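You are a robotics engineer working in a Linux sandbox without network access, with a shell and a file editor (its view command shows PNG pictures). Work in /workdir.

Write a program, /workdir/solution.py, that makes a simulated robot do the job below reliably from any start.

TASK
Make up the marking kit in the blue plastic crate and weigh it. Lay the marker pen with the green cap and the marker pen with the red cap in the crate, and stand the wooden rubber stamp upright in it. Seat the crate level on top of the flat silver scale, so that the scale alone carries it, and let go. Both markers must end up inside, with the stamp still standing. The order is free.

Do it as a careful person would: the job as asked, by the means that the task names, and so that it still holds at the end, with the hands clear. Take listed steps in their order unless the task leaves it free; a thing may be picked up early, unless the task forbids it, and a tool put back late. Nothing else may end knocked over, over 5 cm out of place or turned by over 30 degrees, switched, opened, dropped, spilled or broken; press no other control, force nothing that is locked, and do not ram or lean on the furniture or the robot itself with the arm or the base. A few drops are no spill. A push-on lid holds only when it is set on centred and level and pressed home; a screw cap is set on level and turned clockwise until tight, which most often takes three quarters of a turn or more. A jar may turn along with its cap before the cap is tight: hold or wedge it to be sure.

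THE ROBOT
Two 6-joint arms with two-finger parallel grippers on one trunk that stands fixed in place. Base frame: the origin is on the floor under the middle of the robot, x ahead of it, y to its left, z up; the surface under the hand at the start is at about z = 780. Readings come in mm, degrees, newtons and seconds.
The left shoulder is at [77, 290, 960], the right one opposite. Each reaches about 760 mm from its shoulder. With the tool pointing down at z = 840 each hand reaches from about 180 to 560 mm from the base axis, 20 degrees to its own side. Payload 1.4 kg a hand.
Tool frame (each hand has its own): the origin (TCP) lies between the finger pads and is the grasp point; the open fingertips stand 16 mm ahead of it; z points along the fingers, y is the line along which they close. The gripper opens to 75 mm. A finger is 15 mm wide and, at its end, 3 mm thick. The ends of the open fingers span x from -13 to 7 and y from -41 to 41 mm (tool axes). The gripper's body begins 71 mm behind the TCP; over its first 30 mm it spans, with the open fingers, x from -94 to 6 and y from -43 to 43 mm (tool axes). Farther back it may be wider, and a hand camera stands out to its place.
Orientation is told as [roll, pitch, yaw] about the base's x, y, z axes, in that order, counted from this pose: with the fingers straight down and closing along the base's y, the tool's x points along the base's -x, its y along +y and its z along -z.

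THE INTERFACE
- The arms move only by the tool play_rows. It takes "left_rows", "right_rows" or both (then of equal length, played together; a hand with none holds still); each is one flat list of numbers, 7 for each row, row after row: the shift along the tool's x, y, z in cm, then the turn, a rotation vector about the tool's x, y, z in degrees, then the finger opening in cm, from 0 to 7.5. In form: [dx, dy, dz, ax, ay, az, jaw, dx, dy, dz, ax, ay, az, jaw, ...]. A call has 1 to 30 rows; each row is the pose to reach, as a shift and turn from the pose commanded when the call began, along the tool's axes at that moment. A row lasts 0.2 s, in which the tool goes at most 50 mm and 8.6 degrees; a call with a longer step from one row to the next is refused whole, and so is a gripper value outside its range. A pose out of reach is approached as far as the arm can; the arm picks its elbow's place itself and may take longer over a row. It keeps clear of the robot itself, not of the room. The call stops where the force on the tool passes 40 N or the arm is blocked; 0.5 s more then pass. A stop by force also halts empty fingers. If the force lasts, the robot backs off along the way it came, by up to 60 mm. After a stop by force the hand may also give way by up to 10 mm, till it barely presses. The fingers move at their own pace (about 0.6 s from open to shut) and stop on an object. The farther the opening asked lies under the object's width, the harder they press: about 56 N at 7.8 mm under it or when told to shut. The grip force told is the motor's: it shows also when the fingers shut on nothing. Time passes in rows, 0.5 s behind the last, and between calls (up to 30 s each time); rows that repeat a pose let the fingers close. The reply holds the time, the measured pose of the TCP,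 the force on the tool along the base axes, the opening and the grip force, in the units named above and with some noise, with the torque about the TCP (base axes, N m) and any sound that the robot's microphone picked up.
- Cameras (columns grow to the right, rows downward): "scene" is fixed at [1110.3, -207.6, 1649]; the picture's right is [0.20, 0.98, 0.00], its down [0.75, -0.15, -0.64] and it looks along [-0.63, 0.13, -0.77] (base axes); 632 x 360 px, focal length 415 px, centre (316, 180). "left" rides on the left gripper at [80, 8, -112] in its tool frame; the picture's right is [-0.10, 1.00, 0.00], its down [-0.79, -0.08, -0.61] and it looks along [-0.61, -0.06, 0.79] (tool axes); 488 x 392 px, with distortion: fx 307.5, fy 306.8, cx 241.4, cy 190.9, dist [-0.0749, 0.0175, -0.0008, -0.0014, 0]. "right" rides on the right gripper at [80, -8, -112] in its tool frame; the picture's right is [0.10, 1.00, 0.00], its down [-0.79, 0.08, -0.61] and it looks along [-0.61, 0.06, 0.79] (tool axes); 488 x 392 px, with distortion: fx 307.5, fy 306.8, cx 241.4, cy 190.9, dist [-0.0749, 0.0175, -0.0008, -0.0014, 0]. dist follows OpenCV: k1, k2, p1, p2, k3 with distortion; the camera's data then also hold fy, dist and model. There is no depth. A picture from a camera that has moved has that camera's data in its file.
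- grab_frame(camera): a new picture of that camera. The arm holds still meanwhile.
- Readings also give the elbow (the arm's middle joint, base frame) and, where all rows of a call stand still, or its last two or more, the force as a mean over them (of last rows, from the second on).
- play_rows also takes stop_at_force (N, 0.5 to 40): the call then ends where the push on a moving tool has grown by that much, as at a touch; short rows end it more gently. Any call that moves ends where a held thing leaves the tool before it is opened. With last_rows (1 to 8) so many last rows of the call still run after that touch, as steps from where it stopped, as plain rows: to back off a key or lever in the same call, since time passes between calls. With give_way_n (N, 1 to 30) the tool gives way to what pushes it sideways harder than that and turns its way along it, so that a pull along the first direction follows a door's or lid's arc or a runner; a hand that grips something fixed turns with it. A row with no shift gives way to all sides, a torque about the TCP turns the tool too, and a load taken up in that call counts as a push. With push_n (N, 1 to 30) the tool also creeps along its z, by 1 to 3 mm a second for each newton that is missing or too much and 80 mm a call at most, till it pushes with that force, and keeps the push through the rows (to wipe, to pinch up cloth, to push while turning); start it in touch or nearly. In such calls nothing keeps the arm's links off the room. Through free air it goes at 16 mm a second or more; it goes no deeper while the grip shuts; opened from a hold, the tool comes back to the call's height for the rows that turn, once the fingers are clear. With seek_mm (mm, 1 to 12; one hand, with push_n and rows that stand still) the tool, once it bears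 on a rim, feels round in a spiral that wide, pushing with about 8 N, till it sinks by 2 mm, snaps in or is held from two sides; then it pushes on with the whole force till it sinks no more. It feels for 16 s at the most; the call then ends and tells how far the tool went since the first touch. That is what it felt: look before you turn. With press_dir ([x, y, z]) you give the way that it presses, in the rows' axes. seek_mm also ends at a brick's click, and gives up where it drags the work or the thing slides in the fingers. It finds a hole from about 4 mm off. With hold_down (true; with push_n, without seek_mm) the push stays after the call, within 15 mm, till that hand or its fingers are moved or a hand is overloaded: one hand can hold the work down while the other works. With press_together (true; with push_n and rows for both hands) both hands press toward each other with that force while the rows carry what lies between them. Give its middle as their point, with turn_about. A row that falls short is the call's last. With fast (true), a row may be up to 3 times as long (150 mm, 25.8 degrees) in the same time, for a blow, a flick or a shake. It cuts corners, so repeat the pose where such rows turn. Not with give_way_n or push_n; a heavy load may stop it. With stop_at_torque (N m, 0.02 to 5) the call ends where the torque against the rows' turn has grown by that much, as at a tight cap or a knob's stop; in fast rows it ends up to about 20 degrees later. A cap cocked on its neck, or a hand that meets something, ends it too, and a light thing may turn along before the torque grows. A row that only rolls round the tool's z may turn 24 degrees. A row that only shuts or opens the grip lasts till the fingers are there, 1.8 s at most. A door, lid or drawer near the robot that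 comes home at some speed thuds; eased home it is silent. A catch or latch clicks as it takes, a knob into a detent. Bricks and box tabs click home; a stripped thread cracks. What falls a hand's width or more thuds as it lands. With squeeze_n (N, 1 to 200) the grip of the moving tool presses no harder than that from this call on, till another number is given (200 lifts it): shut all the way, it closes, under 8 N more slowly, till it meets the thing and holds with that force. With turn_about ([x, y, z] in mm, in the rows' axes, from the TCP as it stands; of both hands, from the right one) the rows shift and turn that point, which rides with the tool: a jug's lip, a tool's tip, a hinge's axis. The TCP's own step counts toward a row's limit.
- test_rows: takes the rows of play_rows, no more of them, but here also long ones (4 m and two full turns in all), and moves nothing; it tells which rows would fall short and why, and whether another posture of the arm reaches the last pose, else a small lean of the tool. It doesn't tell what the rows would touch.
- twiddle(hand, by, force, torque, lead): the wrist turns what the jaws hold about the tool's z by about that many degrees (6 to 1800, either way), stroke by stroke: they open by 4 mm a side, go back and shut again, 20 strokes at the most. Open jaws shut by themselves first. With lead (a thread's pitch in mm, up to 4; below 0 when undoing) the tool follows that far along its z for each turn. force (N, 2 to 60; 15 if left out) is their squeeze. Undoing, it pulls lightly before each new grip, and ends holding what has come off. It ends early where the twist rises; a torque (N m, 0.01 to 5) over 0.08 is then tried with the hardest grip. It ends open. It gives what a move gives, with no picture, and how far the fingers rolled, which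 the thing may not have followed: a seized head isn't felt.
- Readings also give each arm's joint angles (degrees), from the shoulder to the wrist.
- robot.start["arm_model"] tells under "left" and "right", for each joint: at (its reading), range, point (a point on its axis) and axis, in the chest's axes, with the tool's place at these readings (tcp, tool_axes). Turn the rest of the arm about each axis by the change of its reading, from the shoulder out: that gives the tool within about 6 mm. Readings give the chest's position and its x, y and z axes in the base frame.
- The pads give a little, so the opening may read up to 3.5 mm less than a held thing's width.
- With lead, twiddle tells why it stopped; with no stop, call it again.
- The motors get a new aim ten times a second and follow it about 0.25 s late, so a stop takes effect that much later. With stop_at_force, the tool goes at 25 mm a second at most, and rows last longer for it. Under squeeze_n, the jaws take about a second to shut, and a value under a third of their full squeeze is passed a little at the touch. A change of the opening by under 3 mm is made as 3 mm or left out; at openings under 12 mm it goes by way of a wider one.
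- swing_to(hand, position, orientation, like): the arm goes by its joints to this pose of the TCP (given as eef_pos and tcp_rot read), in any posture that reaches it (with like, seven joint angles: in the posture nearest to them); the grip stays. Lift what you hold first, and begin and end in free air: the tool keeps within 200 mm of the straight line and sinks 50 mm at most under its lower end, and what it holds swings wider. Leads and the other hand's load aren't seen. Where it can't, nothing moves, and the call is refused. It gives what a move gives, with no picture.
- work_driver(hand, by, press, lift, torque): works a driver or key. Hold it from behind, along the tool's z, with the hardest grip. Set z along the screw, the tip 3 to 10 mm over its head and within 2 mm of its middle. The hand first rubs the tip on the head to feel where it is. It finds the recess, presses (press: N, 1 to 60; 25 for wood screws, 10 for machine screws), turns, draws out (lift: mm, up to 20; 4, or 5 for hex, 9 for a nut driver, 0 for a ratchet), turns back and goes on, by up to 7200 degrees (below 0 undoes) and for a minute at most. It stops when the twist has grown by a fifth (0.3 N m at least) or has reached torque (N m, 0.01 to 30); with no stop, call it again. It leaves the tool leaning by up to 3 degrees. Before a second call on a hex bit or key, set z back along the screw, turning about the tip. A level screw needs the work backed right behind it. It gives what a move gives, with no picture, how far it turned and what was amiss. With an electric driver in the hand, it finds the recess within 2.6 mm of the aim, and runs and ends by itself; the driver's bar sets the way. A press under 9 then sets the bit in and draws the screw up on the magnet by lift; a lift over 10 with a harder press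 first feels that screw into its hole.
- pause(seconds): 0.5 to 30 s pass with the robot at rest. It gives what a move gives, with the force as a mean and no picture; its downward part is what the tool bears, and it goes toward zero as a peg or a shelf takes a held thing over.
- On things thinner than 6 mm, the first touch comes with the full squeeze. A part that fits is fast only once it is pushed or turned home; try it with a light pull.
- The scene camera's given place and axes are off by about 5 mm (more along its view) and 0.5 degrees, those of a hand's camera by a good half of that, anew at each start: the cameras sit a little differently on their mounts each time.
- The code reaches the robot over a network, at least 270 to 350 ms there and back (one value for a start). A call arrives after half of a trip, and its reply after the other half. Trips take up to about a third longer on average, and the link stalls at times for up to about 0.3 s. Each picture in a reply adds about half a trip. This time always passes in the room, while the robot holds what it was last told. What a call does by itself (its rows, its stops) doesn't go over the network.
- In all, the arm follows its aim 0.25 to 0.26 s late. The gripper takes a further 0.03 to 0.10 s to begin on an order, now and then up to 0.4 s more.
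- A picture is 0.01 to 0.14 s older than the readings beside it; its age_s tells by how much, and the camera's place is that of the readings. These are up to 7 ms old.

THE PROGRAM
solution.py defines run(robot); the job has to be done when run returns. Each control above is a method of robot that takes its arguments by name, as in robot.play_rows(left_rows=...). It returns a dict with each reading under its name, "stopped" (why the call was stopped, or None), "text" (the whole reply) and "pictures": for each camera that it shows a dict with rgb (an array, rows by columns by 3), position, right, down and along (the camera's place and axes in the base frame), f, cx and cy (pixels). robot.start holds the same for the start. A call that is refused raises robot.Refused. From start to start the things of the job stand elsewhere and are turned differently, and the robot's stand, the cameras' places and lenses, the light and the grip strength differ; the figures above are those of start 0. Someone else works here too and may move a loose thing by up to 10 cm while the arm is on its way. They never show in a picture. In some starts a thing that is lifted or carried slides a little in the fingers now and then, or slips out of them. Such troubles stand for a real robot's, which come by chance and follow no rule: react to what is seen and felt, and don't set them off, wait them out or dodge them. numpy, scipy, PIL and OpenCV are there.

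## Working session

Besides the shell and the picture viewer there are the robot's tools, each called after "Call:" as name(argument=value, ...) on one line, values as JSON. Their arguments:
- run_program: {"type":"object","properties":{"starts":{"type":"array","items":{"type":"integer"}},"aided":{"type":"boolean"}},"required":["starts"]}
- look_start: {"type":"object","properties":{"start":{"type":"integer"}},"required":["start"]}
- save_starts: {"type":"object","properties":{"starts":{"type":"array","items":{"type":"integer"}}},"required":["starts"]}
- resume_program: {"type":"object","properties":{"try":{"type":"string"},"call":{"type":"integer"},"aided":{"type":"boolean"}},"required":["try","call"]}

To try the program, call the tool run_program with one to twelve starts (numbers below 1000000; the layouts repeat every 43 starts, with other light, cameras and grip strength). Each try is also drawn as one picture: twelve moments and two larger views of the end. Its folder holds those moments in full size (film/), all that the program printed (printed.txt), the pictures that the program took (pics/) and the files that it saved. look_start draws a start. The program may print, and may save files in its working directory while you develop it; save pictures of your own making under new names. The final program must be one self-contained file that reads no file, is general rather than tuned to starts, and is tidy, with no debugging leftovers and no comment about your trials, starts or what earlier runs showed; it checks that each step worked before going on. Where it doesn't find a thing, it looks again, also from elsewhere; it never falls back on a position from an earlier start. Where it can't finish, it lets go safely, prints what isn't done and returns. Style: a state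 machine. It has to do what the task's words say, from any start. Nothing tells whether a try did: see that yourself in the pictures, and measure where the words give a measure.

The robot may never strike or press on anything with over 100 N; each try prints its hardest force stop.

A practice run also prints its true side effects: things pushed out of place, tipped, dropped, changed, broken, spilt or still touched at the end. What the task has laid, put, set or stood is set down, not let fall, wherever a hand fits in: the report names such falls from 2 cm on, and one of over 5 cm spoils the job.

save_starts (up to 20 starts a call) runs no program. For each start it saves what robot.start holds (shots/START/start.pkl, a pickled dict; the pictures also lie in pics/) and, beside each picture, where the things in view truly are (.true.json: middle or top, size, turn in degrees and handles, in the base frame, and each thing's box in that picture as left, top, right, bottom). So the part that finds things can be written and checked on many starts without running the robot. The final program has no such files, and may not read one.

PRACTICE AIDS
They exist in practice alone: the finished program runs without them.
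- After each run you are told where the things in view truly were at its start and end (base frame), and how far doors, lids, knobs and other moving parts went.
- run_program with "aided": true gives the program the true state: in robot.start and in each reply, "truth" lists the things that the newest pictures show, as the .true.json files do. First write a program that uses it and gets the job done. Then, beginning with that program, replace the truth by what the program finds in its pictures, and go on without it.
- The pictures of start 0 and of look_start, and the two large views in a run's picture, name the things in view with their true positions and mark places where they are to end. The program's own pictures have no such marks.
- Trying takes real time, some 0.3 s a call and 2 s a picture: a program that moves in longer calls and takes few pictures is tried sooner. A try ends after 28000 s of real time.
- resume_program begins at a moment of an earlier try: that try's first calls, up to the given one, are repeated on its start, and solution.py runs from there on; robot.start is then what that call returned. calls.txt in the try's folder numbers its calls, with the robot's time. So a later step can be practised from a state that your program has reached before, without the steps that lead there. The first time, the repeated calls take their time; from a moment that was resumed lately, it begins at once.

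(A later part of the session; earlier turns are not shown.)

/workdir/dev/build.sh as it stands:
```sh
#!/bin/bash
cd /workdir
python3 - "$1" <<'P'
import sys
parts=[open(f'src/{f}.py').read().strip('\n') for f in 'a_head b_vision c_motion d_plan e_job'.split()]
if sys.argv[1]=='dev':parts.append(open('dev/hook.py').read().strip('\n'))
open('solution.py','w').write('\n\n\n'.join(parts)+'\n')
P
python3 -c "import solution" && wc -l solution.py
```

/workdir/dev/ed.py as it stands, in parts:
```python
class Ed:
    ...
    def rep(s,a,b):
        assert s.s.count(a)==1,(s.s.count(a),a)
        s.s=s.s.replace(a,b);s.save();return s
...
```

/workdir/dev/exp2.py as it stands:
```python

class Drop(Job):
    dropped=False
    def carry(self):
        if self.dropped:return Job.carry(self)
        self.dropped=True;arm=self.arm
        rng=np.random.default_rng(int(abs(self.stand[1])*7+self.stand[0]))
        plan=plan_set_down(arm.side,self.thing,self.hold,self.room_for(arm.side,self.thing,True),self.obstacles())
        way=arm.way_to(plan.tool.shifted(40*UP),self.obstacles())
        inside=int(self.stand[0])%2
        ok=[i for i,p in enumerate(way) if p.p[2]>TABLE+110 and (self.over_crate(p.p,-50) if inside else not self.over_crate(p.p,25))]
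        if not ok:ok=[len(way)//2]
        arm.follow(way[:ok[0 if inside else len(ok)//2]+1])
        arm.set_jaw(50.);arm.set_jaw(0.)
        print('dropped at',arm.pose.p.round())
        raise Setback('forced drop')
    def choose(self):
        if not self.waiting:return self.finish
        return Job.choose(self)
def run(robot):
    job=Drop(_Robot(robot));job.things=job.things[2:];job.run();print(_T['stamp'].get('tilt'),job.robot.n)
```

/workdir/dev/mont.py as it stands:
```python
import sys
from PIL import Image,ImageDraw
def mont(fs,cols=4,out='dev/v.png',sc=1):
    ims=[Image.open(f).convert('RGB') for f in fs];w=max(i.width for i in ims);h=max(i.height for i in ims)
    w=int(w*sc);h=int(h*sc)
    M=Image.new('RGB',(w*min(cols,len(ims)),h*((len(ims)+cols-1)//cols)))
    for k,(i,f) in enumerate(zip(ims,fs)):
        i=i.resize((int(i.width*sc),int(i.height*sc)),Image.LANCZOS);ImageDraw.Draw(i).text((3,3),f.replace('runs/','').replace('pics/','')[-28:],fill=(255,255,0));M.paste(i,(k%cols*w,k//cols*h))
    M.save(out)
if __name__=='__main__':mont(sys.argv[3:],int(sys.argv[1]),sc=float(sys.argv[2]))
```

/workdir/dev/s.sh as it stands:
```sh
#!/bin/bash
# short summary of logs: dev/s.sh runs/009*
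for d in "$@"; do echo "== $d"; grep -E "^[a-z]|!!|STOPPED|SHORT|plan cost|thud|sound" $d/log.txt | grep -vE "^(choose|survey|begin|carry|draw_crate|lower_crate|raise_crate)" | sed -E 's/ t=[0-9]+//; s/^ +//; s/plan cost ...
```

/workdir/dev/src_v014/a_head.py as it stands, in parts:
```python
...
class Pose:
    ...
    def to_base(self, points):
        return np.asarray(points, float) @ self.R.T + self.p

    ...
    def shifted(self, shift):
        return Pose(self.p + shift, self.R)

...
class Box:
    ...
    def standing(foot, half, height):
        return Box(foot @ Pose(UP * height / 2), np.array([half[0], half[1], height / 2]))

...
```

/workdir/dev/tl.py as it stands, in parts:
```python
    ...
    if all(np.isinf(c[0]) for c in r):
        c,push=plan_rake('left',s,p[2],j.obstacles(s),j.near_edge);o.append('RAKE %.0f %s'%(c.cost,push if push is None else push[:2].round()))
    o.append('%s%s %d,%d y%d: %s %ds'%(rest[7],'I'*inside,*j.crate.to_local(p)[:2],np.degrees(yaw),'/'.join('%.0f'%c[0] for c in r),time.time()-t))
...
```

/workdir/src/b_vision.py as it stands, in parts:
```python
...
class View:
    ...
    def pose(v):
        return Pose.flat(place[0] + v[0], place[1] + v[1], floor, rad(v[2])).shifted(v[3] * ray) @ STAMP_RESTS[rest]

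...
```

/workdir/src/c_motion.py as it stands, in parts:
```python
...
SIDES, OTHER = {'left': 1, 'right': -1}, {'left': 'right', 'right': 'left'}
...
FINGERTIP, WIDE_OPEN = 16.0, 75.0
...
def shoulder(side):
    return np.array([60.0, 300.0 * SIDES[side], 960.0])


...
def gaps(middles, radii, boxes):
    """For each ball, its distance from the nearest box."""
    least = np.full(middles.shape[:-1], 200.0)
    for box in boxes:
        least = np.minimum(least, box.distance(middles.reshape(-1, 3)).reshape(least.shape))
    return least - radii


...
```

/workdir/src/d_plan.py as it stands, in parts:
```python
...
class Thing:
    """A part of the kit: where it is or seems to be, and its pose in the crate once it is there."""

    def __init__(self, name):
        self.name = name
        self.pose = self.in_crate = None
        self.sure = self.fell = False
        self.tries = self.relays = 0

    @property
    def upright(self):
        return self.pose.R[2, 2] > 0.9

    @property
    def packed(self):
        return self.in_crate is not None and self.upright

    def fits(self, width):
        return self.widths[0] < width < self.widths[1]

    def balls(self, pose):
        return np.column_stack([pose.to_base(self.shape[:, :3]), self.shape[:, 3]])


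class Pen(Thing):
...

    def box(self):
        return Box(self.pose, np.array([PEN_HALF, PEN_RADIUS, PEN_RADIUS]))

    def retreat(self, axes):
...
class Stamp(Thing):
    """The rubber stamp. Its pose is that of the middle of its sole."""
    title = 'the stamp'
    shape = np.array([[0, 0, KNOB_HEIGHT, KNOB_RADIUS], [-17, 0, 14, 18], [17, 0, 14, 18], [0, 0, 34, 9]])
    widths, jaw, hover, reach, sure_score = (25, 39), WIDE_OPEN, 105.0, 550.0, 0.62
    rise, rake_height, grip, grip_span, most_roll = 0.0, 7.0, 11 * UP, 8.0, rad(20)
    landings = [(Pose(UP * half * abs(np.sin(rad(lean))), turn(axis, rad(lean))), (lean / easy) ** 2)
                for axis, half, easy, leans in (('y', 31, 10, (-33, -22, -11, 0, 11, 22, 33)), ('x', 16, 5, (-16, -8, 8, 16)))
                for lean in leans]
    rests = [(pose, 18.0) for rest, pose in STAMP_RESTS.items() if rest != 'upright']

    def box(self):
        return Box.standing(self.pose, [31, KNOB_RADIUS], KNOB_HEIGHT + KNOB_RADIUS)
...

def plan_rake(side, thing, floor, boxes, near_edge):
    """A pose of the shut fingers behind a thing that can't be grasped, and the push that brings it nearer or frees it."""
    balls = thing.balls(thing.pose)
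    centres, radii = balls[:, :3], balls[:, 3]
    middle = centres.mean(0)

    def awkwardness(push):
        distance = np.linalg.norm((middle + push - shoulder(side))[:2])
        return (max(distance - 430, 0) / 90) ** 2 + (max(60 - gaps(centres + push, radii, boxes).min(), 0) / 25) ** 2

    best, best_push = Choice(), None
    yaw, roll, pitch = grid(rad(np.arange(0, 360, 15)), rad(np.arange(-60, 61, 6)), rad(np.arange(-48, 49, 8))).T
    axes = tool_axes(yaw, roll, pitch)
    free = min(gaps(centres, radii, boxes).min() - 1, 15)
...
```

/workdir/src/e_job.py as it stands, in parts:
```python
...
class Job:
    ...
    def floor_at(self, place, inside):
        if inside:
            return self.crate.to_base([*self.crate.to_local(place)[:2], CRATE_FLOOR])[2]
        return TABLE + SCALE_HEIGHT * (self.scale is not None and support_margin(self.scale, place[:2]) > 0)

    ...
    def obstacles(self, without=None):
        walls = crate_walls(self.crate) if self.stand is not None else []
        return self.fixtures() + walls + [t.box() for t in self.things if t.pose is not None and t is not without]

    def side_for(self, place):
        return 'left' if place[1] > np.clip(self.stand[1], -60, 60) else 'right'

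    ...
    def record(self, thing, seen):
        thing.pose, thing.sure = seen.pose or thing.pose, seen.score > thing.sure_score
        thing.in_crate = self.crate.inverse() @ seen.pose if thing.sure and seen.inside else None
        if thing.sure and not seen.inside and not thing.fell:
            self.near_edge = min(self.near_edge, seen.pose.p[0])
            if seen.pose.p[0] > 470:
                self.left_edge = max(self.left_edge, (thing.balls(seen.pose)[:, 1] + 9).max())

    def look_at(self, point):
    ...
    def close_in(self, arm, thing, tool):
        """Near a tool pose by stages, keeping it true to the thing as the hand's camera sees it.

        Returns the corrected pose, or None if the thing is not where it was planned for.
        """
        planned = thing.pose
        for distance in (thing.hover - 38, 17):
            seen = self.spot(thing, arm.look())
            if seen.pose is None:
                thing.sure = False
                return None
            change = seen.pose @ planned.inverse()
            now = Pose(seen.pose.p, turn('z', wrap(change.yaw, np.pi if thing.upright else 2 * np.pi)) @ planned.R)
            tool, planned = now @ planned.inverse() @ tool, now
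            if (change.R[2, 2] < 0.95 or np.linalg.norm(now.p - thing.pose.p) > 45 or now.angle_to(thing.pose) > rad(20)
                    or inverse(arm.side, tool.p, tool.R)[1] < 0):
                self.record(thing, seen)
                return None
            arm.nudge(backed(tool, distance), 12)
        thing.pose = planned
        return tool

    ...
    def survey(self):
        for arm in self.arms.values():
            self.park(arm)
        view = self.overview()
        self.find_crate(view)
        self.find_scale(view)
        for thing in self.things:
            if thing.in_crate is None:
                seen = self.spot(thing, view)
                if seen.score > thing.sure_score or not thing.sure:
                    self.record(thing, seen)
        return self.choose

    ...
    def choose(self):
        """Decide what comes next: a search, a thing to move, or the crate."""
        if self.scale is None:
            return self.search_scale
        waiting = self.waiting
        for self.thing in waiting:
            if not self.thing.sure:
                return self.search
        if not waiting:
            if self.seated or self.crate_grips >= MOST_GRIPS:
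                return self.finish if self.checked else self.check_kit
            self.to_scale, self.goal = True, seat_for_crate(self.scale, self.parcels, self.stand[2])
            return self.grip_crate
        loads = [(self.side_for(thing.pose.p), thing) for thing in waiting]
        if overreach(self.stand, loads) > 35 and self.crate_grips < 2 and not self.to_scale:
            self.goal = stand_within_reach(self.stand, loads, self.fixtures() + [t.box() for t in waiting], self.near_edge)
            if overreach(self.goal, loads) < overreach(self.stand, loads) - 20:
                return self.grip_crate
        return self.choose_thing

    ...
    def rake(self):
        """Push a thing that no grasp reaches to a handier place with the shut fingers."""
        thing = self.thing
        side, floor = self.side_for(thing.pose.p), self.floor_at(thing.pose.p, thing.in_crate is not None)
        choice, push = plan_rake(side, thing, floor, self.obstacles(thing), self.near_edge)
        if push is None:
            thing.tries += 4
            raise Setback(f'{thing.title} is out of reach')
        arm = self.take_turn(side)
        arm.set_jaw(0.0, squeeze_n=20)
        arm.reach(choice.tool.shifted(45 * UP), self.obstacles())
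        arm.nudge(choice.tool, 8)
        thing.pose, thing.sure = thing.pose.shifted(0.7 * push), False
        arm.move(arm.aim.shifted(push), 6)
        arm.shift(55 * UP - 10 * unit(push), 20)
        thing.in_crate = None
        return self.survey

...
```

```bash
cd /workdir; python3 - <<'P'
import sys;sys.path.insert(0,'dev')
from ed import Ed
e=Ed('src/d_plan.py')
e.rep("        self.sure = self.fell = False\n        self.tries = self.relays = 0\n","        self.fell = False\n        self.score = self.tries = self.relays = 0\n")
e.rep('''    @property
    def upright(self):''','''    @property
    def sure(self):
        return self.score > self.sure_score

    @property
    def upright(self):''')
e.rep('''    def balls(self, pose):''','''    def middle(self, pose):
        return pose.to_base(self.shape[:, :3].mean(0))

    def balls(self, pose):''')
e.rep('''    centres, radii = balls[:, :3], balls[:, 3]
    middle = centres.mean(0)
''','''    centres, radii, middle = balls[:, :3], balls[:, 3], thing.middle(thing.pose)
''')
e=Ed('src/e_job.py')
e.rep("thing.pose, thing.sure = seen.pose or thing.pose, seen.score > thing.sure_score","thing.pose, thing.score = seen.pose or thing.pose, seen.score")
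e.rep("                thing.sure = False\n","                thing.score = 0\n")
e.rep("thing.pose.shifted(0.7 * push), False","thing.pose.shifted(0.7 * push), 0")
e.rep("thing.pose, thing.sure = thing.pose.shifted","thing.pose, thing.score = thing.pose.shifted")
e.rep("        thing.sure = False\n","        thing.score = 0\n")
e.rep('''                if seen.score > thing.sure_score or not thing.sure:
''','''                moved = (thing.sure and seen.score > thing.sure_score
                         and np.linalg.norm(thing.middle(seen.pose) - thing.middle(thing.pose)) > 35)
                if moved or seen.score > thing.score:
''')
P
grep -n "\.sure =" src/*; sed -i 's/job.things=job.things\[2:\];/job.things[0].tries=job.things[1].tries=99;/' dev/exp2.py
for s in 9 15; do grep -B7 -A14 "held thing left" runs/015_start$s/log.txt | grep -E "^[a-z]|n=[0-9]+ at|spot|crate \[" | sed -E 's/ +/ /g; s/off.*\] F/F/' | cut -c1-110 | head -34 | tr '\n' ';' | cut -c1-1700; echo; done
```

```text
 #11 r n=2 at [380 -243 811] F [-0 0 2] w 50.0; #12 r n=4 at [382 -240 797] F [-3 -1 5] w 50.0; #13 r n=4 at [384 -239 797] F [-1 -1 6] w 16.0; #14 r n=7 at [387 -249 846] F [1 1 -2] w 16.0;carry #14 t=34 ; #16 r n=39 at [532 68 1064] F [7 7 5] w 0.0;recover #16 t=43 ; #17 r n=2 at [532 67 1067] F [1 -0 -0] w 60.0;survey #17 t=46 ; #19 r n=32 at [212 -427 1062] F [-0 2 0] w 60.0; crate [561.1 98.0 -0.1 0.0] err [1 -4 0] -0.1 tilt 0; spot green 0.68 [551 103 801] yaw 150 up 1.0 IN err [-4 1] 1 | true [555 102 802] tilt 54; spot red 0.88 [595 336 789] yaw -2 up 1.0 err [-5 4] -2 | true [600 332 789] tilt 0; spot stamp 0.66 [560 407 778] yaw 99 up 1.0 err [-1 -3] 10 | true [561 410 819] tilt 0;choose #21 t=55 ;choose_thing #21 t=55 ;pick #21 t=55 green;

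 spot red 0.88 [678 208 789] yaw 153 up 1.0 err [-8 -2] -0 | true [686 210 789] tilt 0; #40 l n=2 at [646 225 807] F [-8 1 1] w 50.0; #41 l n=4 at [659 220 797] F [-11 1 2] w 50.0; #42 l n=4 at [660 219 796] F [-9 1 1] w 18.5; #43 l n=7 at [636 228 829] F [-2 -1 -0] w 0.0;recover #43 t=120 ; #44 l n=2 at [636 228 828] F [-2 -0 -1] w 60.4; #45 l n=7 at [617 236 888] F [8 -1 0] w 60.4;survey #45 t=124 ; #46 l n=21 at [215 428 1064] F [2 -0 2] w 60.4; crate [505.2 -5.4 -0.3 0.0] err [-5 -1 0] -0.3 tilt 0; spot red 0.83 [666 222 789] yaw 160 up 1.0 err [-4 8] -2 | true [670 214 789] tilt 18; spot stamp 0.50 [445 280 811] yaw -5 up -0.3 err [-27 40] 53 | true [435 243 819] tilt 0;choose #48 t=130 ;choose_thing #48 t=130 ;pick #48 t=130 red; #100 r n=3 at [453 -126 971] F [-4 -4 -8] w 9.8; crate [507.3 -3.5 0.5 11.0] err [-1 2 6] 1.5 tilt 9 scale [595 -285] stamp 9; #102 r n=2 at [452 -127 975] F [-5 -3 -10] w 9.8; crate [504.5 -3.5 -0.4 11.0] err [-2 3 4] 0.6 tilt 9 scale [595 -285] stamp 9;draw_crate #103 t=261 ; #104 r n=10 at [474 -190 993] F [1 0 1] w 0.0;recover #104 t=265 ; #105 r n=2 at [474 -190 993] F [0 -0 0] w 59.8;survey #105 t=266 ; #106 r n=18 at [212 -428 1064] F [2 0 1] w 59.8; crate [509.4 -31.6 1.5 3.5] err [-5 -0 -0] -0.5 tilt 4;choose #108 t=272 ;grip_crate #108 t=272 ; #109 r n=2 at [212 -428 1064] F [1 0 1] w 74.6; #110 r n=17 at [438 -157 1008] F [-5 -2 -1] w 74.6;
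```

```bash
cd /workdir; sed -i 's/arm.set_jaw(50.);arm.set_jaw(0.)/arm.set_jaw(70.);arm.set_jaw(70.);arm.set_jaw(0.)/' dev/exp2.py; dev/build.sh dev; cat dev/exp2.py >> solution.py; cat > dev/d.sh <<'E'
#!/bin/bash
# compact log after first recover
for d in "$@"; do echo == $d; sed -n '/^recover/,$p' $d/log.txt | grep -E "^pick|^rake|plan cost|spot stamp|n=4 at .* w ([0-3]?[0-9]\.)|!!" | sed -E 's/ +/ /g; s/plan cost/c/; s/spot stamp//; s/ t=[0-9]+ stamp//; s/off.*\] F/F/; s/into=False tool/R/; s/into=True tool//; s/ err \[[^]]*\] -?[0-9]+//; s/true //; s/yaw //; s/tilt //; s/ l sq/ /; s/Setback//' | cut -c1-90 | tr '\n' ';' | cut -c1-${W:-2000}; echo; done
E
chmod +x dev/d.sh
```

```text
1603 solution.py
```

Call:
run_program(starts=[22,24,11,14,19,23], aided=true)

```text
start 22: the program ran to its end; ended at 82 s after 32 calls; force stops 0; side effects: stamp tipped; stamp was dropped, not set down; rubber stamp was let fall 19 cm into its place; picture: runs/019_start22/film.png
truly, at the start (base frame, mm): marker pen middle [366.0, -344.0, 789.0], turned 103.0 degrees; route crate top [477.0, 33.0, 792.0], turned -1.0 degrees; marker pen middle [550.0, 263.0, 789.0], turned 0.0 degrees; rubber stamp middle [436.0, 243.0, 819.0], turned 176.0 degrees; plastic crate middle [477.0, 33.0, 865.0], turned -1.0 degrees; kitchen scale middle [563.0, -283.0, 789.0], turned -176.0 degrees; kitchen scale tare button middle [489.0, -198.0, 799.0], slid to -0.0 (shut 0.0, open 2.0)
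truly, at the end (base frame, mm): marker pen middle [366.0, -344.0, 789.0], turned 103.0 degrees; route crate top [477.0, 33.0, 792.0], turned -1.0 degrees; marker pen middle [550.0, 263.0, 789.0], turned 0.0 degrees; rubber stamp middle [621.0, 350.0, 802.0], turned 1.0 degrees; plastic crate middle [477.0, 33.0, 865.0], turned -1.0 degrees; kitchen scale middle [563.0, -283.0, 789.0], turned -176.0 degrees; kitchen scale tare button middle [489.0, -198.0, 799.0], slid to -0.0 (shut 0.0, open 2.0)
truly, parts that move: kitchen scale tare button slides from 0 (shut) to 2 (open) mm: -0 at the start, -0 to -0 on the way, -0 at the end; left charging contact slides from 0 (shut) to 2 (open) mm: -0 at the start, -0 to -0 on the way, -0 at the end; print key slides from 0 (shut) to 3 (open) mm: -0 at the start, -0 to -0 on the way, -0 at the end; printer lid turns from 0 (shut) to 105 (open) degrees: -0 at the start, -0 to -0 on the way, -0 at the end
dropped at [511. 331. 991.]
Setback in carry: forced drop
Setback in rake: the stamp is out of reach
Setback in rake: the stamp is out of reach
Setback in rake: the stamp is out of reach
Not done: the green marker is not in the crate as it should be; the red marker is not in the crate as it should be; the stamp is not in the crate as it should be; the crate is not seated on the scale
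108 32

start 24: the program ran to its end; ended at 338 s after 126 calls; force stops 0; side effects: none; picture: runs/019_start24/film.png
truly, at the start (base frame, mm): marker pen middle [282.0, -292.0, 789.0], turned -88.0 degrees; route crate top [467.0, 38.0, 792.0], turned 177.0 degrees; marker pen middle [571.0, 301.0, 789.0], turned -95.0 degrees; rubber stamp middle [285.0, 317.0, 819.0], turned -157.0 degrees; plastic crate middle [467.0, 38.0, 865.0], turned 177.0 degrees; kitchen scale middle [505.0, -285.0, 789.0], turned -87.0 degrees; kitchen scale tare button middle [418.0, -357.0, 799.0], slid to -0.0 (shut 0.0, open 2.0)
truly, at the end (base frame, mm): marker pen middle [282.0, -292.0, 789.0], turned -88.0 degrees; route crate top [462.0, 38.0, 792.0], turned 177.0 degrees; marker pen middle [571.0, 301.0, 789.0], turned -95.0 degrees; rubber stamp middle [470.0, 64.0, 831.0], turned 158.0 degrees; plastic crate middle [462.0, 38.0, 865.0], turned 177.0 degrees; kitchen scale middle [505.0, -285.0, 789.0], turned -87.0 degrees; kitchen scale tare button middle [418.0, -357.0, 799.0], slid to -0.0 (shut 0.0, open 2.0)
truly, parts that move: kitchen scale tare button slides from 0 (shut) to 2 (open) mm: -0 at the start, -0 to -0 on the way, -0 at the end; printer lid turns from 0 (shut) to 105 (open) degrees: -0 at the start, -0 to -0 on the way, -0 at the end
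dropped at [ 458.  135. 1061.]
Setback in carry: forced drop
Not done: the green marker is not in the crate as it should be; the red marker is not in the crate as it should be; the crate is not seated on the scale
0 126

start 11: the program ran to its end; ended at 405 s after 148 calls; force stops 0; side effects: none; picture: runs/019_start11/film.png
truly, at the start (base frame, mm): marker pen middle [340.0, -309.0, 789.0], turned -90.0 degrees; route crate top [510.0, -39.0, 792.0], turned 0.0 degrees; marker pen middle [574.0, 185.0, 789.0], turned 7.0 degrees; rubber stamp middle [510.0, 270.0, 819.0], turned -179.0 degrees; plastic crate middle [510.0, -39.0, 865.0], turned 0.0 degrees; kitchen scale middle [501.0, -342.0, 789.0], turned 13.0 degrees; kitchen scale tare button middle [588.0, -414.0, 799.0], slid to -0.0 (shut 0.0, open 2.0)
truly, at the end (base frame, mm): marker pen middle [340.0, -309.0, 789.0], turned -90.0 degrees; route crate top [507.0, -56.0, 792.0], turned 0.0 degrees; marker pen middle [586.0, 95.0, 788.0], turned 1.0 degrees; rubber stamp middle [527.0, 9.0, 831.0], turned 32.0 degrees; plastic crate middle [507.0, -56.0, 865.0], turned 0.0 degrees; kitchen scale middle [501.0, -342.0, 789.0], turned 13.0 degrees
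truly, parts that move: kitchen scale tare button slides from 0 (shut) to 2 (open) mm: -0 at the start, -0 to -0 on the way, -0 at the end; print key slides from 0 (shut) to 3 (open) mm: -0 at the start, -0 to -0 on the way, -0 at the end; printer lid turns from 0 (shut) to 105 (open) degrees: -0 at the start, -0 to -0 on the way, -0 at the end
dropped at [513. 209. 957.]
Setback in carry: forced drop
Setback in carry: the left arm was stopped: stopped in row 21 (left hand): the held thing left the tool; the commanded pose is now the measured one
Not done: the green marker is not in the crate as it should be; the red marker is not in the crate as it should be; the crate is not seated on the scale
0 148

start 14: the program ran to its end; ended at 261 s after 91 calls; force stops 0; side effects: stamp tipped; stamp was dropped, not set down; picture: runs/019_start14/film.png
truly, at the start (base frame, mm): marker pen middle [385.0, -304.0, 789.0], turned -7.0 degrees; route crate top [608.0, -50.0, 792.0], turned 0.0 degrees; marker pen middle [568.0, 190.0, 789.0], turned -111.0 degrees; rubber stamp middle [424.0, 305.0, 819.0], turned -172.0 degrees; plastic crate middle [608.0, -50.0, 865.0], turned 0.0 degrees; kitchen scale middle [608.0, -320.0, 789.0], turned 90.0 degrees
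truly, at the end (base frame, mm): marker pen middle [385.0, -304.0, 789.0], turned -7.0 degrees; marker pen middle [640.0, 191.0, 790.0], turned -167.0 degrees; rubber stamp middle [622.0, 189.0, 805.0], turned -150.0 degrees; plastic crate middle [506.0, 16.0, 865.0], turned -2.0 degrees; kitchen scale middle [608.0, -320.0, 789.0], turned 90.0 degrees
truly, parts that move: kitchen scale tare button slides from 0 (shut) to 2 (open) mm: -0 at the start, -0 to -0 on the way, -0 at the end; print key slides from 0 (shut) to 3 (open) mm: -0 at the start, -0 to -0 on the way, -0 at the end; printer lid turns from 0 (shut) to 105 (open) degrees: -0 at the start, -0 to -0 on the way, -0 at the end
dropped at [458. 256. 948.]
Setback in carry: forced drop
Setback in rake: the stamp is out of reach
Not done: the green marker is not in the crate as it should be; the red marker is not in the crate as it should be; the stamp is not in the crate as it should be; the crate is not seated on the scale
72 91

start 19: the program ran to its end; ended at 75 s after 32 calls; force stops 0; side effects: stamp tipped; stamp was dropped, not set down; picture: runs/019_start19/film.png
truly, at the start (base frame, mm): marker pen middle [379.0, -278.0, 789.0], turned 110.0 degrees; route crate top [577.0, 97.0, 792.0], turned -1.0 degrees; marker pen middle [623.0, 287.0, 789.0], turned -13.0 degrees; rubber stamp middle [438.0, 328.0, 819.0], turned 26.0 degrees; plastic crate middle [577.0, 97.0, 865.0], turned -1.0 degrees; kitchen scale middle [556.0, -245.0, 789.0], turned -86.0 degrees; kitchen scale tare button middle [470.0, -319.0, 799.0], slid to -0.0 (shut 0.0, open 2.0)
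truly, at the end (base frame, mm): marker pen middle [379.0, -278.0, 789.0], turned 110.0 degrees; route crate top [577.0, 97.0, 792.0], turned -1.0 degrees; marker pen middle [623.0, 287.0, 789.0], turned -13.0 degrees; rubber stamp middle [700.0, 432.0, 796.0], turned 30.0 degrees; plastic crate middle [577.0, 97.0, 865.0], turned -1.0 degrees; kitchen scale middle [556.0, -245.0, 789.0], turned -86.0 degrees; kitchen scale tare button middle [470.0, -319.0, 799.0], slid to -0.0 (shut 0.0, open 2.0)
truly, parts that move: kitchen scale tare button slides from 0 (shut) to 2 (open) mm: -0 at the start, -0 to -0 on the way, -0 at the end
dropped at [445. 316. 979.]
Setback in carry: forced drop
Setback in rake: the stamp is out of reach
Setback in rake: the stamp is out of reach
Setback in rake: the stamp is out of reach
Not done: the green marker is not in the crate as it should be; the red marker is not in the crate as it should be; the stamp is not in the crate as it should be; the crate is not seated on the scale
89 32

start 23: the program ran to its end; ended at 135 s after 46 calls; force stops 0; side effects: stamp tipped; stamp was dropped, not set down; rubber stamp was let fall 23 cm into its place; picture: runs/019_start23/film.png
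truly, at the start (base frame, mm): marker pen middle [377.0, -247.0, 789.0], turned -69.0 degrees; route crate top [560.0, 43.0, 792.0], turned 0.0 degrees; marker pen middle [600.0, 243.0, 789.0], turned -7.0 degrees; rubber stamp middle [444.0, 253.0, 819.0], turned -118.0 degrees; plastic crate middle [560.0, 43.0, 865.0], turned 0.0 degrees; kitchen scale middle [560.0, -227.0, 789.0], turned 90.0 degrees; kitchen scale tare button middle [650.0, -159.0, 799.0], slid to -0.0 (shut 0.0, open 2.0)
truly, at the end (base frame, mm): marker pen middle [377.0, -247.0, 789.0], turned -69.0 degrees; route crate top [560.0, 43.0, 792.0], turned 0.0 degrees; marker pen middle [600.0, 243.0, 789.0], turned -7.0 degrees; rubber stamp middle [544.0, 143.0, 808.0], turned 144.0 degrees; plastic crate middle [560.0, 43.0, 865.0], turned 0.0 degrees; kitchen scale middle [560.0, -227.0, 789.0], turned 90.0 degrees
truly, parts that move: kitchen scale tare button slides from 0 (shut) to 2 (open) mm: -0 at the start, -0 to -0 on the way, -0 at the end
dropped at [ 584.  146. 1043.]
Setback in carry: forced drop
Setback in rake: the stamp is out of reach
Setback in rake: the stamp is out of reach
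Not done: the green marker is not in the crate as it should be; the red marker is not in the crate as it should be; the stamp is not in the crate as it should be; the crate is not seated on the scale
89 46
```

```bash
cd /workdir; W=1500 dev/d.sh runs/019_start14; W=2600 dev/d.sh runs/019_start11 | tr ';' '\n' | grep -E "^ c |n=4|!!|rake" | tr '\n' ';'; python3 dev/mont.py 3 0.8 $(for s in 19 22 14; do ls runs/019_start$s/pics/*scene.png | tail -1; done)
```

```text
== runs/019_start14
  0.59 [589 215 811] -37 up -0.3 | [563 223 805] 72;  0.77 [523 245 796] 65 up 0.0 | [563 223 805] 72;rake #58; #59 l n=4 at [551 248 937] F [-2 0 -0] w 1.0; #63 l n=4 at [596 234 846] F [-4 1 -2] w 1.0;  0.51 [647 211 780] 70 up 1.0 | [655 191 805] 72;  0.73 [627 228 796] 36 up 0.0 | [655 191 805] 72;rake #68; #69 l n=4 at [591 242 963] F [-5 0 -1] w 1.0; #73 l n=4 at [639 209 848] F [14 1 -0] w 1.0;  0.71 [696 220 796] -107 up 0.0 | [683 214 805] 72;rake #76; #77 l n=4 at [214 428 1064] F [2 -0 2] w 1.0; #81 l n=4 at [666 231 842] F [-3 0 -2] w 1.0;  0.37 [668 201 811] -8 up -0.3 | [622 189 805] 72;  0.62 [596 229 796] 30 up 0.0 | [622 189 805] 72;rake #86; !! ('the stamp is out of reach');  0.38 [670 202 811] -7 up -0.3 | [622 189 805] 72;

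 c 33.1 35 R [645 207 796] 20; #38 l n=4 at [641 217 804] F [1 -0 -0] w 28.2; !! ('the left arm was stopped: stopped in row 21 (left hand): the held thing left the too;rake #47; #48 l n=4 at [594 203 937] F [-4 -1 -0] w 0.0; #52 l n=4 at [551 153 837] F [4 -0 -2] w 0.0;rake #57; #58 l n=4 at [504 180 924] F [-5 0 -1] w 0.0;rake #67; #68 l n=4 at [458 176 924] F [-3 -0 -0] w 0.0;rake #78; #79 l n=4 at [500 186 925] F [-4 0 -0] w 0.0; c 31.9 25 R [483 160 797] 20; #100 l n=4 at [487 171 804] F [1 -1 0] w 29.8; c 15.1 79 at [16 240 0];rake #112; #113 l n=4 at [465 283 938] F [-4 -1 -1] w 0.0; c 3.4 25  [470 166 798] 40; #134 l n=4 at [475 170 801] F [0 -0 -0] w 30.7; c 1.4 23 at [20 60 12];
```

View /workdir/dev/v.png

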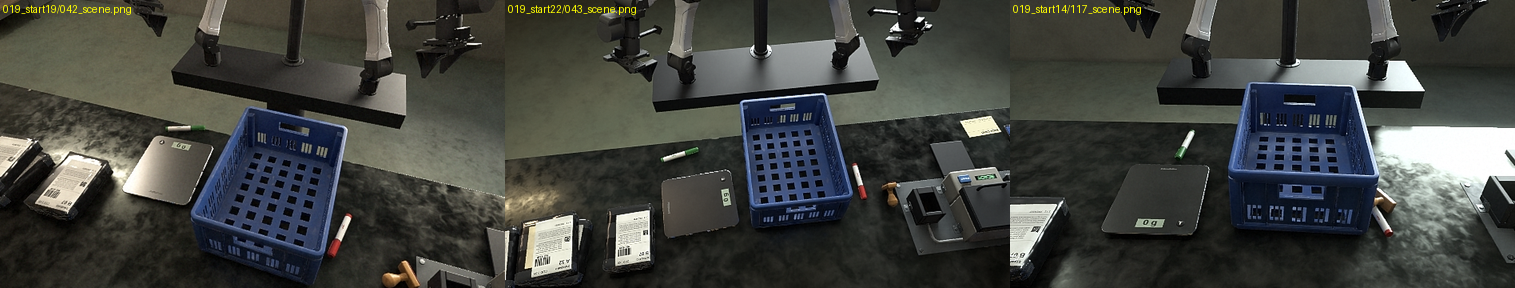

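```bash
cd /workdir; python3 - <<'P'
import sys;sys.path.insert(0,'dev')
from ed import Ed
e=Ed('src/d_plan.py')
e.rep("(max(distance - 430, 0) / 90) ** 2 + (max(60 - gaps(centres + push, radii, boxes).min(), 0) / 25) ** 2","(max(distance - 420, 0) / 55) ** 2 + (max(50 - gaps(centres + push, radii, boxes).min(), 0) / 25) ** 2")
e.rep("    widths, jaw, hover, reach, sure_score = (25, 39), WIDE_OPEN, 105.0, 550.0, 0.62","    widths, jaw, hover, sure_score = (25, 39), WIDE_OPEN, 105.0, 0.62")
e.rep('''
    def box(self):
        return Box.standing(''','''
    @property
    def reach(self):
        return 550.0 if self.in_crate is None else 440.0

    def box(self):
        return Box.standing(''')
e=Ed('src/e_job.py')
e.rep('''        if thing.sure and not seen.inside and not thing.fell:
            self.near_edge = min(self.near_edge, seen.pose.p[0])
            if seen.pose.p[0] > 470:
                self.left_edge = max(self.left_edge, (thing.balls(seen.pose)[:, 1] + 9).max())
''','''        if thing.sure and not seen.inside:
            if not thing.fell:
                self.near_edge = min(self.near_edge, seen.pose.p[0])
            if seen.pose.p[0] > 470:
                self.left_edge = max(self.left_edge, thing.balls(seen.pose)[:, 1].max() + (0 if thing.fell else 9))
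''')
e.rep('''        side, floor = self.side_for(thing.pose.p), self.floor_at(thing.pose.p, thing.in_crate is not None)
        choice, push = plan_rake(side, thing, floor, self.obstacles(thing), self.near_edge)
        if push is None:
''','''        near, floor = self.side_for(thing.pose.p), self.floor_at(thing.pose.p, thing.in_crate is not None)
        for side in (near, OTHER[near]):
            choice, push = plan_rake(side, near, thing, floor, self.obstacles(thing), self.near_edge)
            if push is not None:
                break
        else:
''')
e.rep("self.crate_grips < 2 and not self.to_scale","self.crate_grips < 3 and not self.to_scale")
e=Ed('src/d_plan.py')
e.rep("def plan_rake(side, thing, floor, boxes, near_edge):\n    \"\"\"A pose of the shut fingers behind a thing that can't be grasped, and the push that brings it nearer or frees it.\"\"\"","def plan_rake(side, taker, thing, floor, boxes, near_edge):\n    \"\"\"A pose of one arm's shut fingers behind a thing, and the push that frees it or brings it nearer to the taker.\"\"\"")
e.rep("(middle + push - shoulder(side))[:2]","(middle + push - shoulder(taker))[:2]")
P
sed -i "s/plan_rake('left',s/plan_rake('left','left',s/" dev/tl.py; dev/build.sh dev
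```

```text
1611 solution.py
```

Call:
run_program(starts=[25,26,27,28,13,14,19,2], aided=true)

```text
start 25: the program ran to its end; ended at 242 s after 112 calls; force stops 0; side effects: none; picture: runs/020_start25/film.png
truly, at the start (base frame, mm): marker pen middle [365.0, -317.0, 789.0], turned 87.0 degrees; route crate top [483.0, -17.0, 792.0], turned 178.0 degrees; marker pen middle [625.0, 184.0, 789.0], turned -10.0 degrees; rubber stamp middle [416.0, 272.0, 819.0], turned 2.0 degrees; plastic crate middle [483.0, -17.0, 865.0], turned 178.0 degrees; kitchen scale middle [528.0, -354.0, 789.0], turned -89.0 degrees; kitchen scale tare button middle [439.0, -424.0, 799.0], slid to -0.0 (shut 0.0, open 2.0)
truly, at the end (base frame, mm): marker pen middle [558.0, -362.0, 819.0], turned -47.0 degrees; route crate top [533.0, -317.0, 810.0], turned 179.0 degrees; marker pen middle [433.0, -338.0, 819.0], turned -105.0 degrees; rubber stamp middle [593.0, -270.0, 849.0], turned 15.0 degrees; plastic crate middle [533.0, -317.0, 883.0], turned 179.0 degrees; kitchen scale middle [528.0, -354.0, 789.0], turned -89.0 degrees
truly, parts that move: kitchen scale tare button slides from 0 (shut) to 2 (open) mm: -0 at the start, -0 to -0 on the way, -0 at the end; print key slides from 0 (shut) to 3 (open) mm: -0 at the start, -0 to -0 on the way, -0 at the end; printer lid turns from 0 (shut) to 105 (open) degrees: -0 at the start, -0 to -0 on the way, -0 at the end
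Done: the kit is in the crate, and the crate on the scale.
calls 112 pics 32 clock 241.1 setbacks 0

start 26: the program ran to its end; ended at 262 s after 129 calls; force stops 0; side effects: none; picture: runs/020_start26/film.png
truly, at the start (base frame, mm): marker pen middle [386.0, -251.0, 789.0], turned -96.0 degrees; route crate top [575.0, 41.0, 792.0], turned -172.0 degrees; marker pen middle [600.0, 245.0, 789.0], turned 0.0 degrees; rubber stamp middle [415.0, 352.0, 819.0], turned -153.0 degrees; plastic crate middle [575.0, 41.0, 865.0], turned -172.0 degrees; kitchen scale middle [593.0, -290.0, 789.0], turned 74.0 degrees
truly, at the end (base frame, mm): marker pen middle [622.0, -290.0, 818.0], turned 133.0 degrees; route crate top [595.0, -289.0, 810.0], turned 178.0 degrees; marker pen middle [526.0, -318.0, 819.0], turned -65.0 degrees; rubber stamp middle [686.0, -246.0, 849.0], turned 175.0 degrees; plastic crate middle [595.0, -289.0, 883.0], turned 178.0 degrees; kitchen scale middle [593.0, -290.0, 789.0], turned 74.0 degrees
truly, parts that move: kitchen scale tare button slides from 0 (shut) to 2 (open) mm: -0 at the start, -0 to 2 on the way, 2 at the end; print key slides from 0 (shut) to 3 (open) mm: -0 at the start, -0 to -0 on the way, -0 at the end; printer lid turns from 0 (shut) to 105 (open) degrees: -0 at the start, -0 to -0 on the way, -0 at the end
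Done: the kit is in the crate, and the crate on the scale.
calls 129 pics 38 clock 261.6 setbacks 0

start 27: the program ran to its end; ended at 289 s after 129 calls; force stops 0; side effects: none; picture: runs/020_start27/film.png
truly, at the start (base frame, mm): marker pen middle [388.0, -412.0, 789.0], turned -106.0 degrees; route crate top [591.0, -59.0, 792.0], turned 1.0 degrees; marker pen middle [661.0, 180.0, 789.0], turned -138.0 degrees; rubber stamp middle [457.0, 159.0, 819.0], turned 46.0 degrees; plastic crate middle [591.0, -59.0, 865.0], turned 1.0 degrees; kitchen scale middle [639.0, -377.0, 789.0], turned -104.0 degrees; kitchen scale tare button middle [535.0, -421.0, 799.0], slid to -0.0 (shut 0.0, open 2.0)
truly, at the end (base frame, mm): marker pen middle [653.0, -365.0, 818.0], turned 141.0 degrees; route crate top [631.0, -373.0, 810.0], turned 1.0 degrees; marker pen middle [514.0, -437.0, 819.0], turned 83.0 degrees; rubber stamp middle [457.0, 159.0, 819.0], turned 46.0 degrees; plastic crate middle [631.0, -373.0, 883.0], turned 1.0 degrees; kitchen scale middle [639.0, -377.0, 789.0], turned -104.0 degrees
truly, parts that move: kitchen scale tare button slides from 0 (shut) to 2 (open) mm: -0 at the start, -0 to 2 on the way, 2 at the end; print key slides from 0 (shut) to 3 (open) mm: -0 at the start, -0 to -0 on the way, -0 at the end; printer lid turns from 0 (shut) to 105 (open) degrees: -0 at the start, -0 to -0 on the way, -0 at the end
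Setback in rake: the stamp is out of reach
Setback in rake: the stamp is out of reach
Not done: the stamp is not in the crate as it should be
calls 129 pics 38 clock 288.2 setbacks 2

start 28: the program ran to its end; ended at 701 s after 292 calls; force stops 0; side effects: none; picture: runs/020_start28/film.png
truly, at the start (base frame, mm): marker pen middle [376.0, -243.0, 789.0], turned -159.0 degrees; route crate top [617.0, 71.0, 792.0], turned 7.0 degrees; marker pen middle [731.0, 357.0, 789.0], turned -132.0 degrees; rubber stamp middle [475.0, 350.0, 819.0], turned 122.0 degrees; plastic crate middle [617.0, 71.0, 865.0], turned 7.0 degrees; kitchen scale middle [610.0, -250.0, 789.0], turned 179.0 degrees; kitchen scale tare button middle [543.0, -159.0, 799.0], slid to -0.0 (shut 0.0, open 2.0)
truly, at the end (base frame, mm): marker pen middle [593.0, -278.0, 819.0], turned -33.0 degrees; route crate top [598.0, -226.0, 810.0], turned -3.0 degrees; marker pen middle [731.0, 357.0, 789.0], turned -132.0 degrees; rubber stamp middle [629.0, -192.0, 849.0], turned -164.0 degrees; plastic crate middle [598.0, -226.0, 883.0], turned -3.0 degrees; kitchen scale middle [617.0, -276.0, 789.0], turned -172.0 degrees
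truly, parts that move: kitchen scale tare button slides from 0 (shut) to 2 (open) mm: -0 at the start, -0 to 2 on the way, 2 at the end; print key slides from 0 (shut) to 3 (open) mm: -0 at the start, -0 to -0 on the way, -0 at the end; printer lid turns from 0 (shut) to 105 (open) degrees: -0 at the start, -0 to -0 on the way, -0 at the end
Setback in pick: the fingers did not get the red marker (0 mm)
Setback in pick: the fingers did not get the red marker (0 mm)
Setback in pick: the fingers did not get the red marker (0 mm)
Setback in pick: the fingers did not get the red marker (0 mm)
Setback in pick: the fingers did not get the red marker (0 mm)
Setback in pick: the fingers did not get the red marker (0 mm)
Setback in pick: the fingers did not get the red marker (0 mm)
Setback in pick: the fingers did not get the red marker (0 mm)
Setback in pick: the fingers did not get the red marker (0 mm)
Setback in pick: the fingers did not get the red marker (0 mm)
Not done: the red marker is not in the crate as it should be
calls 292 pics 68 clock 700.0 setbacks 10

start 13: the program ran to its end; ended at 248 s after 116 calls; force stops 0; side effects: none; picture: runs/020_start13/film.png
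truly, at the start (base frame, mm): marker pen middle [397.0, -267.0, 789.0], turned -90.0 degrees; route crate top [560.0, 60.0, 792.0], turned 0.0 degrees; marker pen middle [650.0, 301.0, 789.0], turned -99.0 degrees; rubber stamp middle [489.0, 324.0, 819.0], turned -131.0 degrees; plastic crate middle [560.0, 60.0, 865.0], turned 0.0 degrees; kitchen scale middle [549.0, -229.0, 789.0], turned -93.0 degrees; kitchen scale tare button middle [455.0, -292.0, 799.0], slid to -0.0 (shut 0.0, open 2.0)
truly, at the end (base frame, mm): marker pen middle [541.0, -260.0, 818.0], turned 152.0 degrees; route crate top [552.0, -223.0, 810.0], turned 0.0 degrees; marker pen middle [425.0, -228.0, 819.0], turned -72.0 degrees; rubber stamp middle [582.0, -179.0, 849.0], turned -176.0 degrees; plastic crate middle [552.0, -223.0, 883.0], turned 0.0 degrees; kitchen scale middle [549.0, -229.0, 789.0], turned -93.0 degrees
truly, parts that move: kitchen scale tare button slides from 0 (shut) to 2 (open) mm: -0 at the start, -0 to -0 on the way, -0 at the end; printer lid turns from 0 (shut) to 105 (open) degrees: -0 at the start, -0 to -0 on the way, -0 at the end
Done: the kit is in the crate, and the crate on the scale.
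calls 116 pics 31 clock 247.1 setbacks 0

start 14: the program ran to its end; ended at 283 s after 131 calls; force stops 0; side effects: none; picture: runs/020_start14/film.png
truly, at the start (base frame, mm): marker pen middle [385.0, -304.0, 789.0], turned -7.0 degrees; route crate top [608.0, -50.0, 792.0], turned 0.0 degrees; marker pen middle [568.0, 190.0, 789.0], turned -111.0 degrees; rubber stamp middle [424.0, 305.0, 819.0], turned -172.0 degrees; plastic crate middle [608.0, -50.0, 865.0], turned 0.0 degrees; kitchen scale middle [608.0, -320.0, 789.0], turned 90.0 degrees
truly, at the end (base frame, mm): marker pen middle [608.0, -338.0, 819.0], turned 133.0 degrees; marker pen middle [485.0, -309.0, 818.0], turned 120.0 degrees; rubber stamp middle [669.0, -276.0, 849.0], turned -165.0 degrees; plastic crate middle [608.0, -312.0, 883.0], turned -1.0 degrees; kitchen scale middle [608.0, -320.0, 789.0], turned 90.0 degrees
truly, parts that move: kitchen scale tare button slides from 0 (shut) to 2 (open) mm: -0 at the start, -0 to 2 on the way, 2 at the end
Done: the kit is in the crate, and the crate on the scale.
calls 131 pics 39 clock 282.4 setbacks 0

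start 19: the program ran to its end; ended at 235 s after 114 calls; force stops 0; side effects: none; picture: runs/020_start19/film.png
truly, at the start (base frame, mm): marker pen middle [379.0, -278.0, 789.0], turned 110.0 degrees; route crate top [577.0, 97.0, 792.0], turned -1.0 degrees; marker pen middle [623.0, 287.0, 789.0], turned -13.0 degrees; rubber stamp middle [438.0, 328.0, 819.0], turned 26.0 degrees; plastic crate middle [577.0, 97.0, 865.0], turned -1.0 degrees; kitchen scale middle [556.0, -245.0, 789.0], turned -86.0 degrees; kitchen scale tare button middle [470.0, -319.0, 799.0], slid to -0.0 (shut 0.0, open 2.0)
truly, at the end (base frame, mm): marker pen middle [549.0, -247.0, 818.0], turned 151.0 degrees; marker pen middle [452.0, -281.0, 820.0], turned -77.0 degrees; rubber stamp middle [587.0, -199.0, 849.0], turned 13.0 degrees; plastic crate middle [565.0, -231.0, 883.0], turned -1.0 degrees; kitchen scale middle [556.0, -245.0, 789.0], turned -86.0 degrees
truly, parts that move: kitchen scale tare button slides from 0 (shut) to 2 (open) mm: -0 at the start, -0 to -0 on the way, -0 at the end
Done: the kit is in the crate, and the crate on the scale.
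calls 114 pics 33 clock 234.1 setbacks 0

start 2: the program ran to its end; ended at 336 s after 145 calls; force stops 0; side effects: none; picture: runs/020_start2/film.png
truly, at the start (base frame, mm): marker pen middle [405.0, -177.0, 789.0], turned -104.0 degrees; route crate top [560.0, 190.0, 792.0], turned 0.0 degrees; marker pen middle [600.0, 420.0, 789.0], turned 0.0 degrees; rubber stamp middle [486.0, 388.0, 819.0], turned 3.0 degrees; plastic crate middle [560.0, 190.0, 865.0], turned 0.0 degrees; kitchen scale middle [591.0, -108.0, 789.0], turned -82.0 degrees; kitchen scale tare button middle [511.0, -188.0, 799.0], slid to -0.0 (shut 0.0, open 2.0)
truly, at the end (base frame, mm): marker pen middle [597.0, -96.0, 818.0], turned 172.0 degrees; route crate top [597.0, -95.0, 810.0], turned 0.0 degrees; marker pen middle [480.0, -157.0, 819.0], turned -104.0 degrees; rubber stamp middle [669.0, -51.0, 849.0], turned 18.0 degrees; plastic crate middle [597.0, -95.0, 883.0], turned 0.0 degrees; kitchen scale middle [591.0, -108.0, 789.0], turned -82.0 degrees
truly, parts that move: kitchen scale tare button slides from 0 (shut) to 2 (open) mm: -0 at the start, -0 to 2 on the way, 2 at the end; print key slides from 0 (shut) to 3 (open) mm: -0 at the start, -0 to -0 on the way, -0 at the end; printer lid turns from 0 (shut) to 105 (open) degrees: -0 at the start, -0 to -0 on the way, -0 at the end
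Done: the kit is in the crate, and the crate on the scale.
calls 145 pics 42 clock 335.5 setbacks 0
```

```bash
cd /workdir; dev/s.sh runs/020_start{27,28,2} | cut -c1-800; grep "spot stamp" runs/020_start27/log.txt | cut -c1-100 | tail -3; n=$(grep -n "did not get" runs/020_start28/log.txt | head -1 | cut -d: -f1); sed -n "$((n-20)),${n}p" runs/020_start28/log.txt | cut -c1-120; grep -E "scale \[" runs/020_start28/log.txt | cut -c1-100 | tail -12
```

```text
== runs/020_start27
grip_crate #5 ;pick #24 green;c 0.4 tilt 0  [396 -409 796] r sq40;set_down #38 ;c 0.4 tilt 0 at [1 -20 21];pick #47 red;c 6.7 tilt 36  [669 181 794] l sq40;set_down #64 ;c 0.9 tilt 31 at [-120 -41 21];pick #73 stamp;c 22.6 tilt 49 RELAY [436 180 793] l sq20;pick #76 stamp;c 20.7 tilt 50 RELAY [719 297 793] l sq20;rake #79 stamp;!! Setback('the stamp is out of reach');recover #79 ;rake #84 stamp;!! Setback('the stamp is out of reach');recover #84 ;grip_crate #86 ;check_kit #121 ;finish #129 ;

== runs/020_start28
grip_crate #5 ;pick #24 green;c 1.7 tilt 17  [376 -247 796] r sq40;search #29 green;pick #31 green;c 1.5 tilt 15  [305 -304 796] r sq40;set_down #44 ;c 1.3 tilt 17 at [-20 -40 21];pick #53 red;c 8.0 tilt 40  [718 358 793] l sq40;!! Setback('the fingers did not get the red marker (0 mm)');recover #65 ;pick #70 red;c 8.7 tilt 40 RELAY [706 343 793] l sq40;pick #73 red;c 5.0 tilt 35  [684 329 794] l sq40;!! Setback('the fingers did not get the red marker (0 mm)');recover #85 ;pick #90 red;c 8.8 tilt 40 RELAY [706 343 793] l sq40;pick #93 red;c 5.0 tilt 35  [684 329 794] l sq40;!! Setback('the fingers did not get the red marker (0 mm)');recover #105 ;pick #110 red;c 8.0 tilt 40  [718 358 793] l sq40;pick #113 red;c 5.1 tilt 35  [684 332 794] l sq40;!! Setback('the fingers did not get the red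 m

== runs/020_start2
grip_crate #5 ;pick #24 green;c 2.5 tilt 17  [409 -175 796] r sq40;search #27 green;pick #29 green;c 2.2 tilt 15  [418 -277 796] r sq40;set_down #43 ;c 2.0 tilt 23 at [-20 -20 21];pick #52 red;c 5.1 tilt 24  [576 417 795] l sq40;set_down #65 ;c 2.9 tilt 24 at [-120 -59 21];pick #74 stamp;c 31.2 tilt 46 RELAY [451 388 794] l sq20;pick #77 stamp;c 7.3 tilt 18  [469 408 797] l sq40;set_down #93 ;c 2.0 tilt 15 at [60 40 12];grip_crate #101 ;check_kit #136 ;finish #145 ;

   spot stamp 0.61 [487 167 811] yaw -14 up -0.3 err [-7 17] -60 | true [457 159 819] tilt 0
   spot stamp 0.81 [467 167 780] yaw 38 up 1.0 err [10 8] -8 | true [457 159 819] tilt 0
   spot stamp 0.82 [469 164 780] yaw 46 up 1.0 err [12 5] -0 | true [457 159 819] tilt 0
choose_thing #53 t=116 
pick #53 t=116 red
   plan cost 8.0 tilt 40 into=True tool [718 358 793] l sq40
   #54 l n=2 at [210 427 1062] off [-0 1 -0] [-0 0 0] F [1 -0 2] w 43.9
   #55 l n=21 at [665 346 845] off [-3 -2 3] [-0 0 -0] F [-5 -1 0] w 43.9
   #56 pic left
   spot red 0.78 [702 343 789] yaw -134 up 1.0 err [-29 -14] -2 | true [731 357 789] tilt 0
   #57 l n=3 at [677 346 824] off [2 0 9] [0 -1 1] F [2 -1 1] w 43.9
      nudge miss [5.0 2.8 5.6]
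   #58 pic left
   spot red 0.75 [695 339 789] yaw -135 up 1.0 err [-36 -18] -3 | true [731 357 789] tilt 0
   #59 l n=2 at [674 342 806] off [2 1 9] [0 -1 1] F [-0 -1 2] w 43.9
      nudge miss [-0.6 1.5 0.0]
   #60 l n=4 at [684 343 791] off [1 3 8] [0 -0 1] F [-13 -2 2] w 43.9
      nudge miss [-1.1 1.2 -0.8]
   #61 l n=2 at [685 343 792] off [0 0 1] [0 -0 0] F [2 1 -0] w 43.9
   #62 l n=2 at [683 343 790] off [-2 0 -1] [0 0 0] F [-3 0 -0] w 30.9
   #63 l n=3 at [686 344 791] off [3 1 11] [0 -1 -0] F [2 0 1] w 30.9
   #64 l n=2 at [685 344 791] off [-0 0 -0] [0 0 0] F [-1 1 -1] w 30.9
   #65 l n=4 at [685 344 791] off [-0 0 -0] [0 0 0] F [1 -0 -0] w 0.0
   !! Setback('the fingers did not get the red marker (0 mm)')
   crate [572.4 63.3 1.0 0.0] err [-3 -4 0] -0.0 tilt 0 scale [610 -250] stamp 0
   crate [552.5 61.5 -0.2 0.0] err [-4 -4 0] -0.2 tilt 0 scale [610 -250] stamp 0
   crate [558.6 71.1 0.7 11.0] err [-2 -3 3] 0.7 tilt 10 scale [610 -250] stamp 10
   crate [556.5 73.5 0.8 11.0] err [-4 -0 2] 0.8 tilt 10 scale [610 -250] stamp 10
   crate [565.5 32.1 3.3 11.0] err [-1 -2 6] 0.3 tilt 9 scale [610 -250] stamp 9
   crate [575.0 -24.3 6.3 11.0] err [5 -6 16] 2.3 tilt 4 scale [610 -251] stamp 4
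   crate [592.2 -114.4 1.7 11.0] err [5 -5 13] 1.7 tilt 6 scale [617 -276] stamp 6
   crate [598.0 -184.4 -0.3 9.5] err [1 -3 7] 0.7 tilt 4 scale [617 -276] stamp 4
   crate [601.0 -215.1 -1.2 8.2] err [3 1 10] 0.8 tilt 2 scale [617 -276] stamp 2
   crate [599.2 -226.1 -3.6 3.0] err [1 4 5] -0.6 tilt 0 scale [617 -276] stamp 0
```

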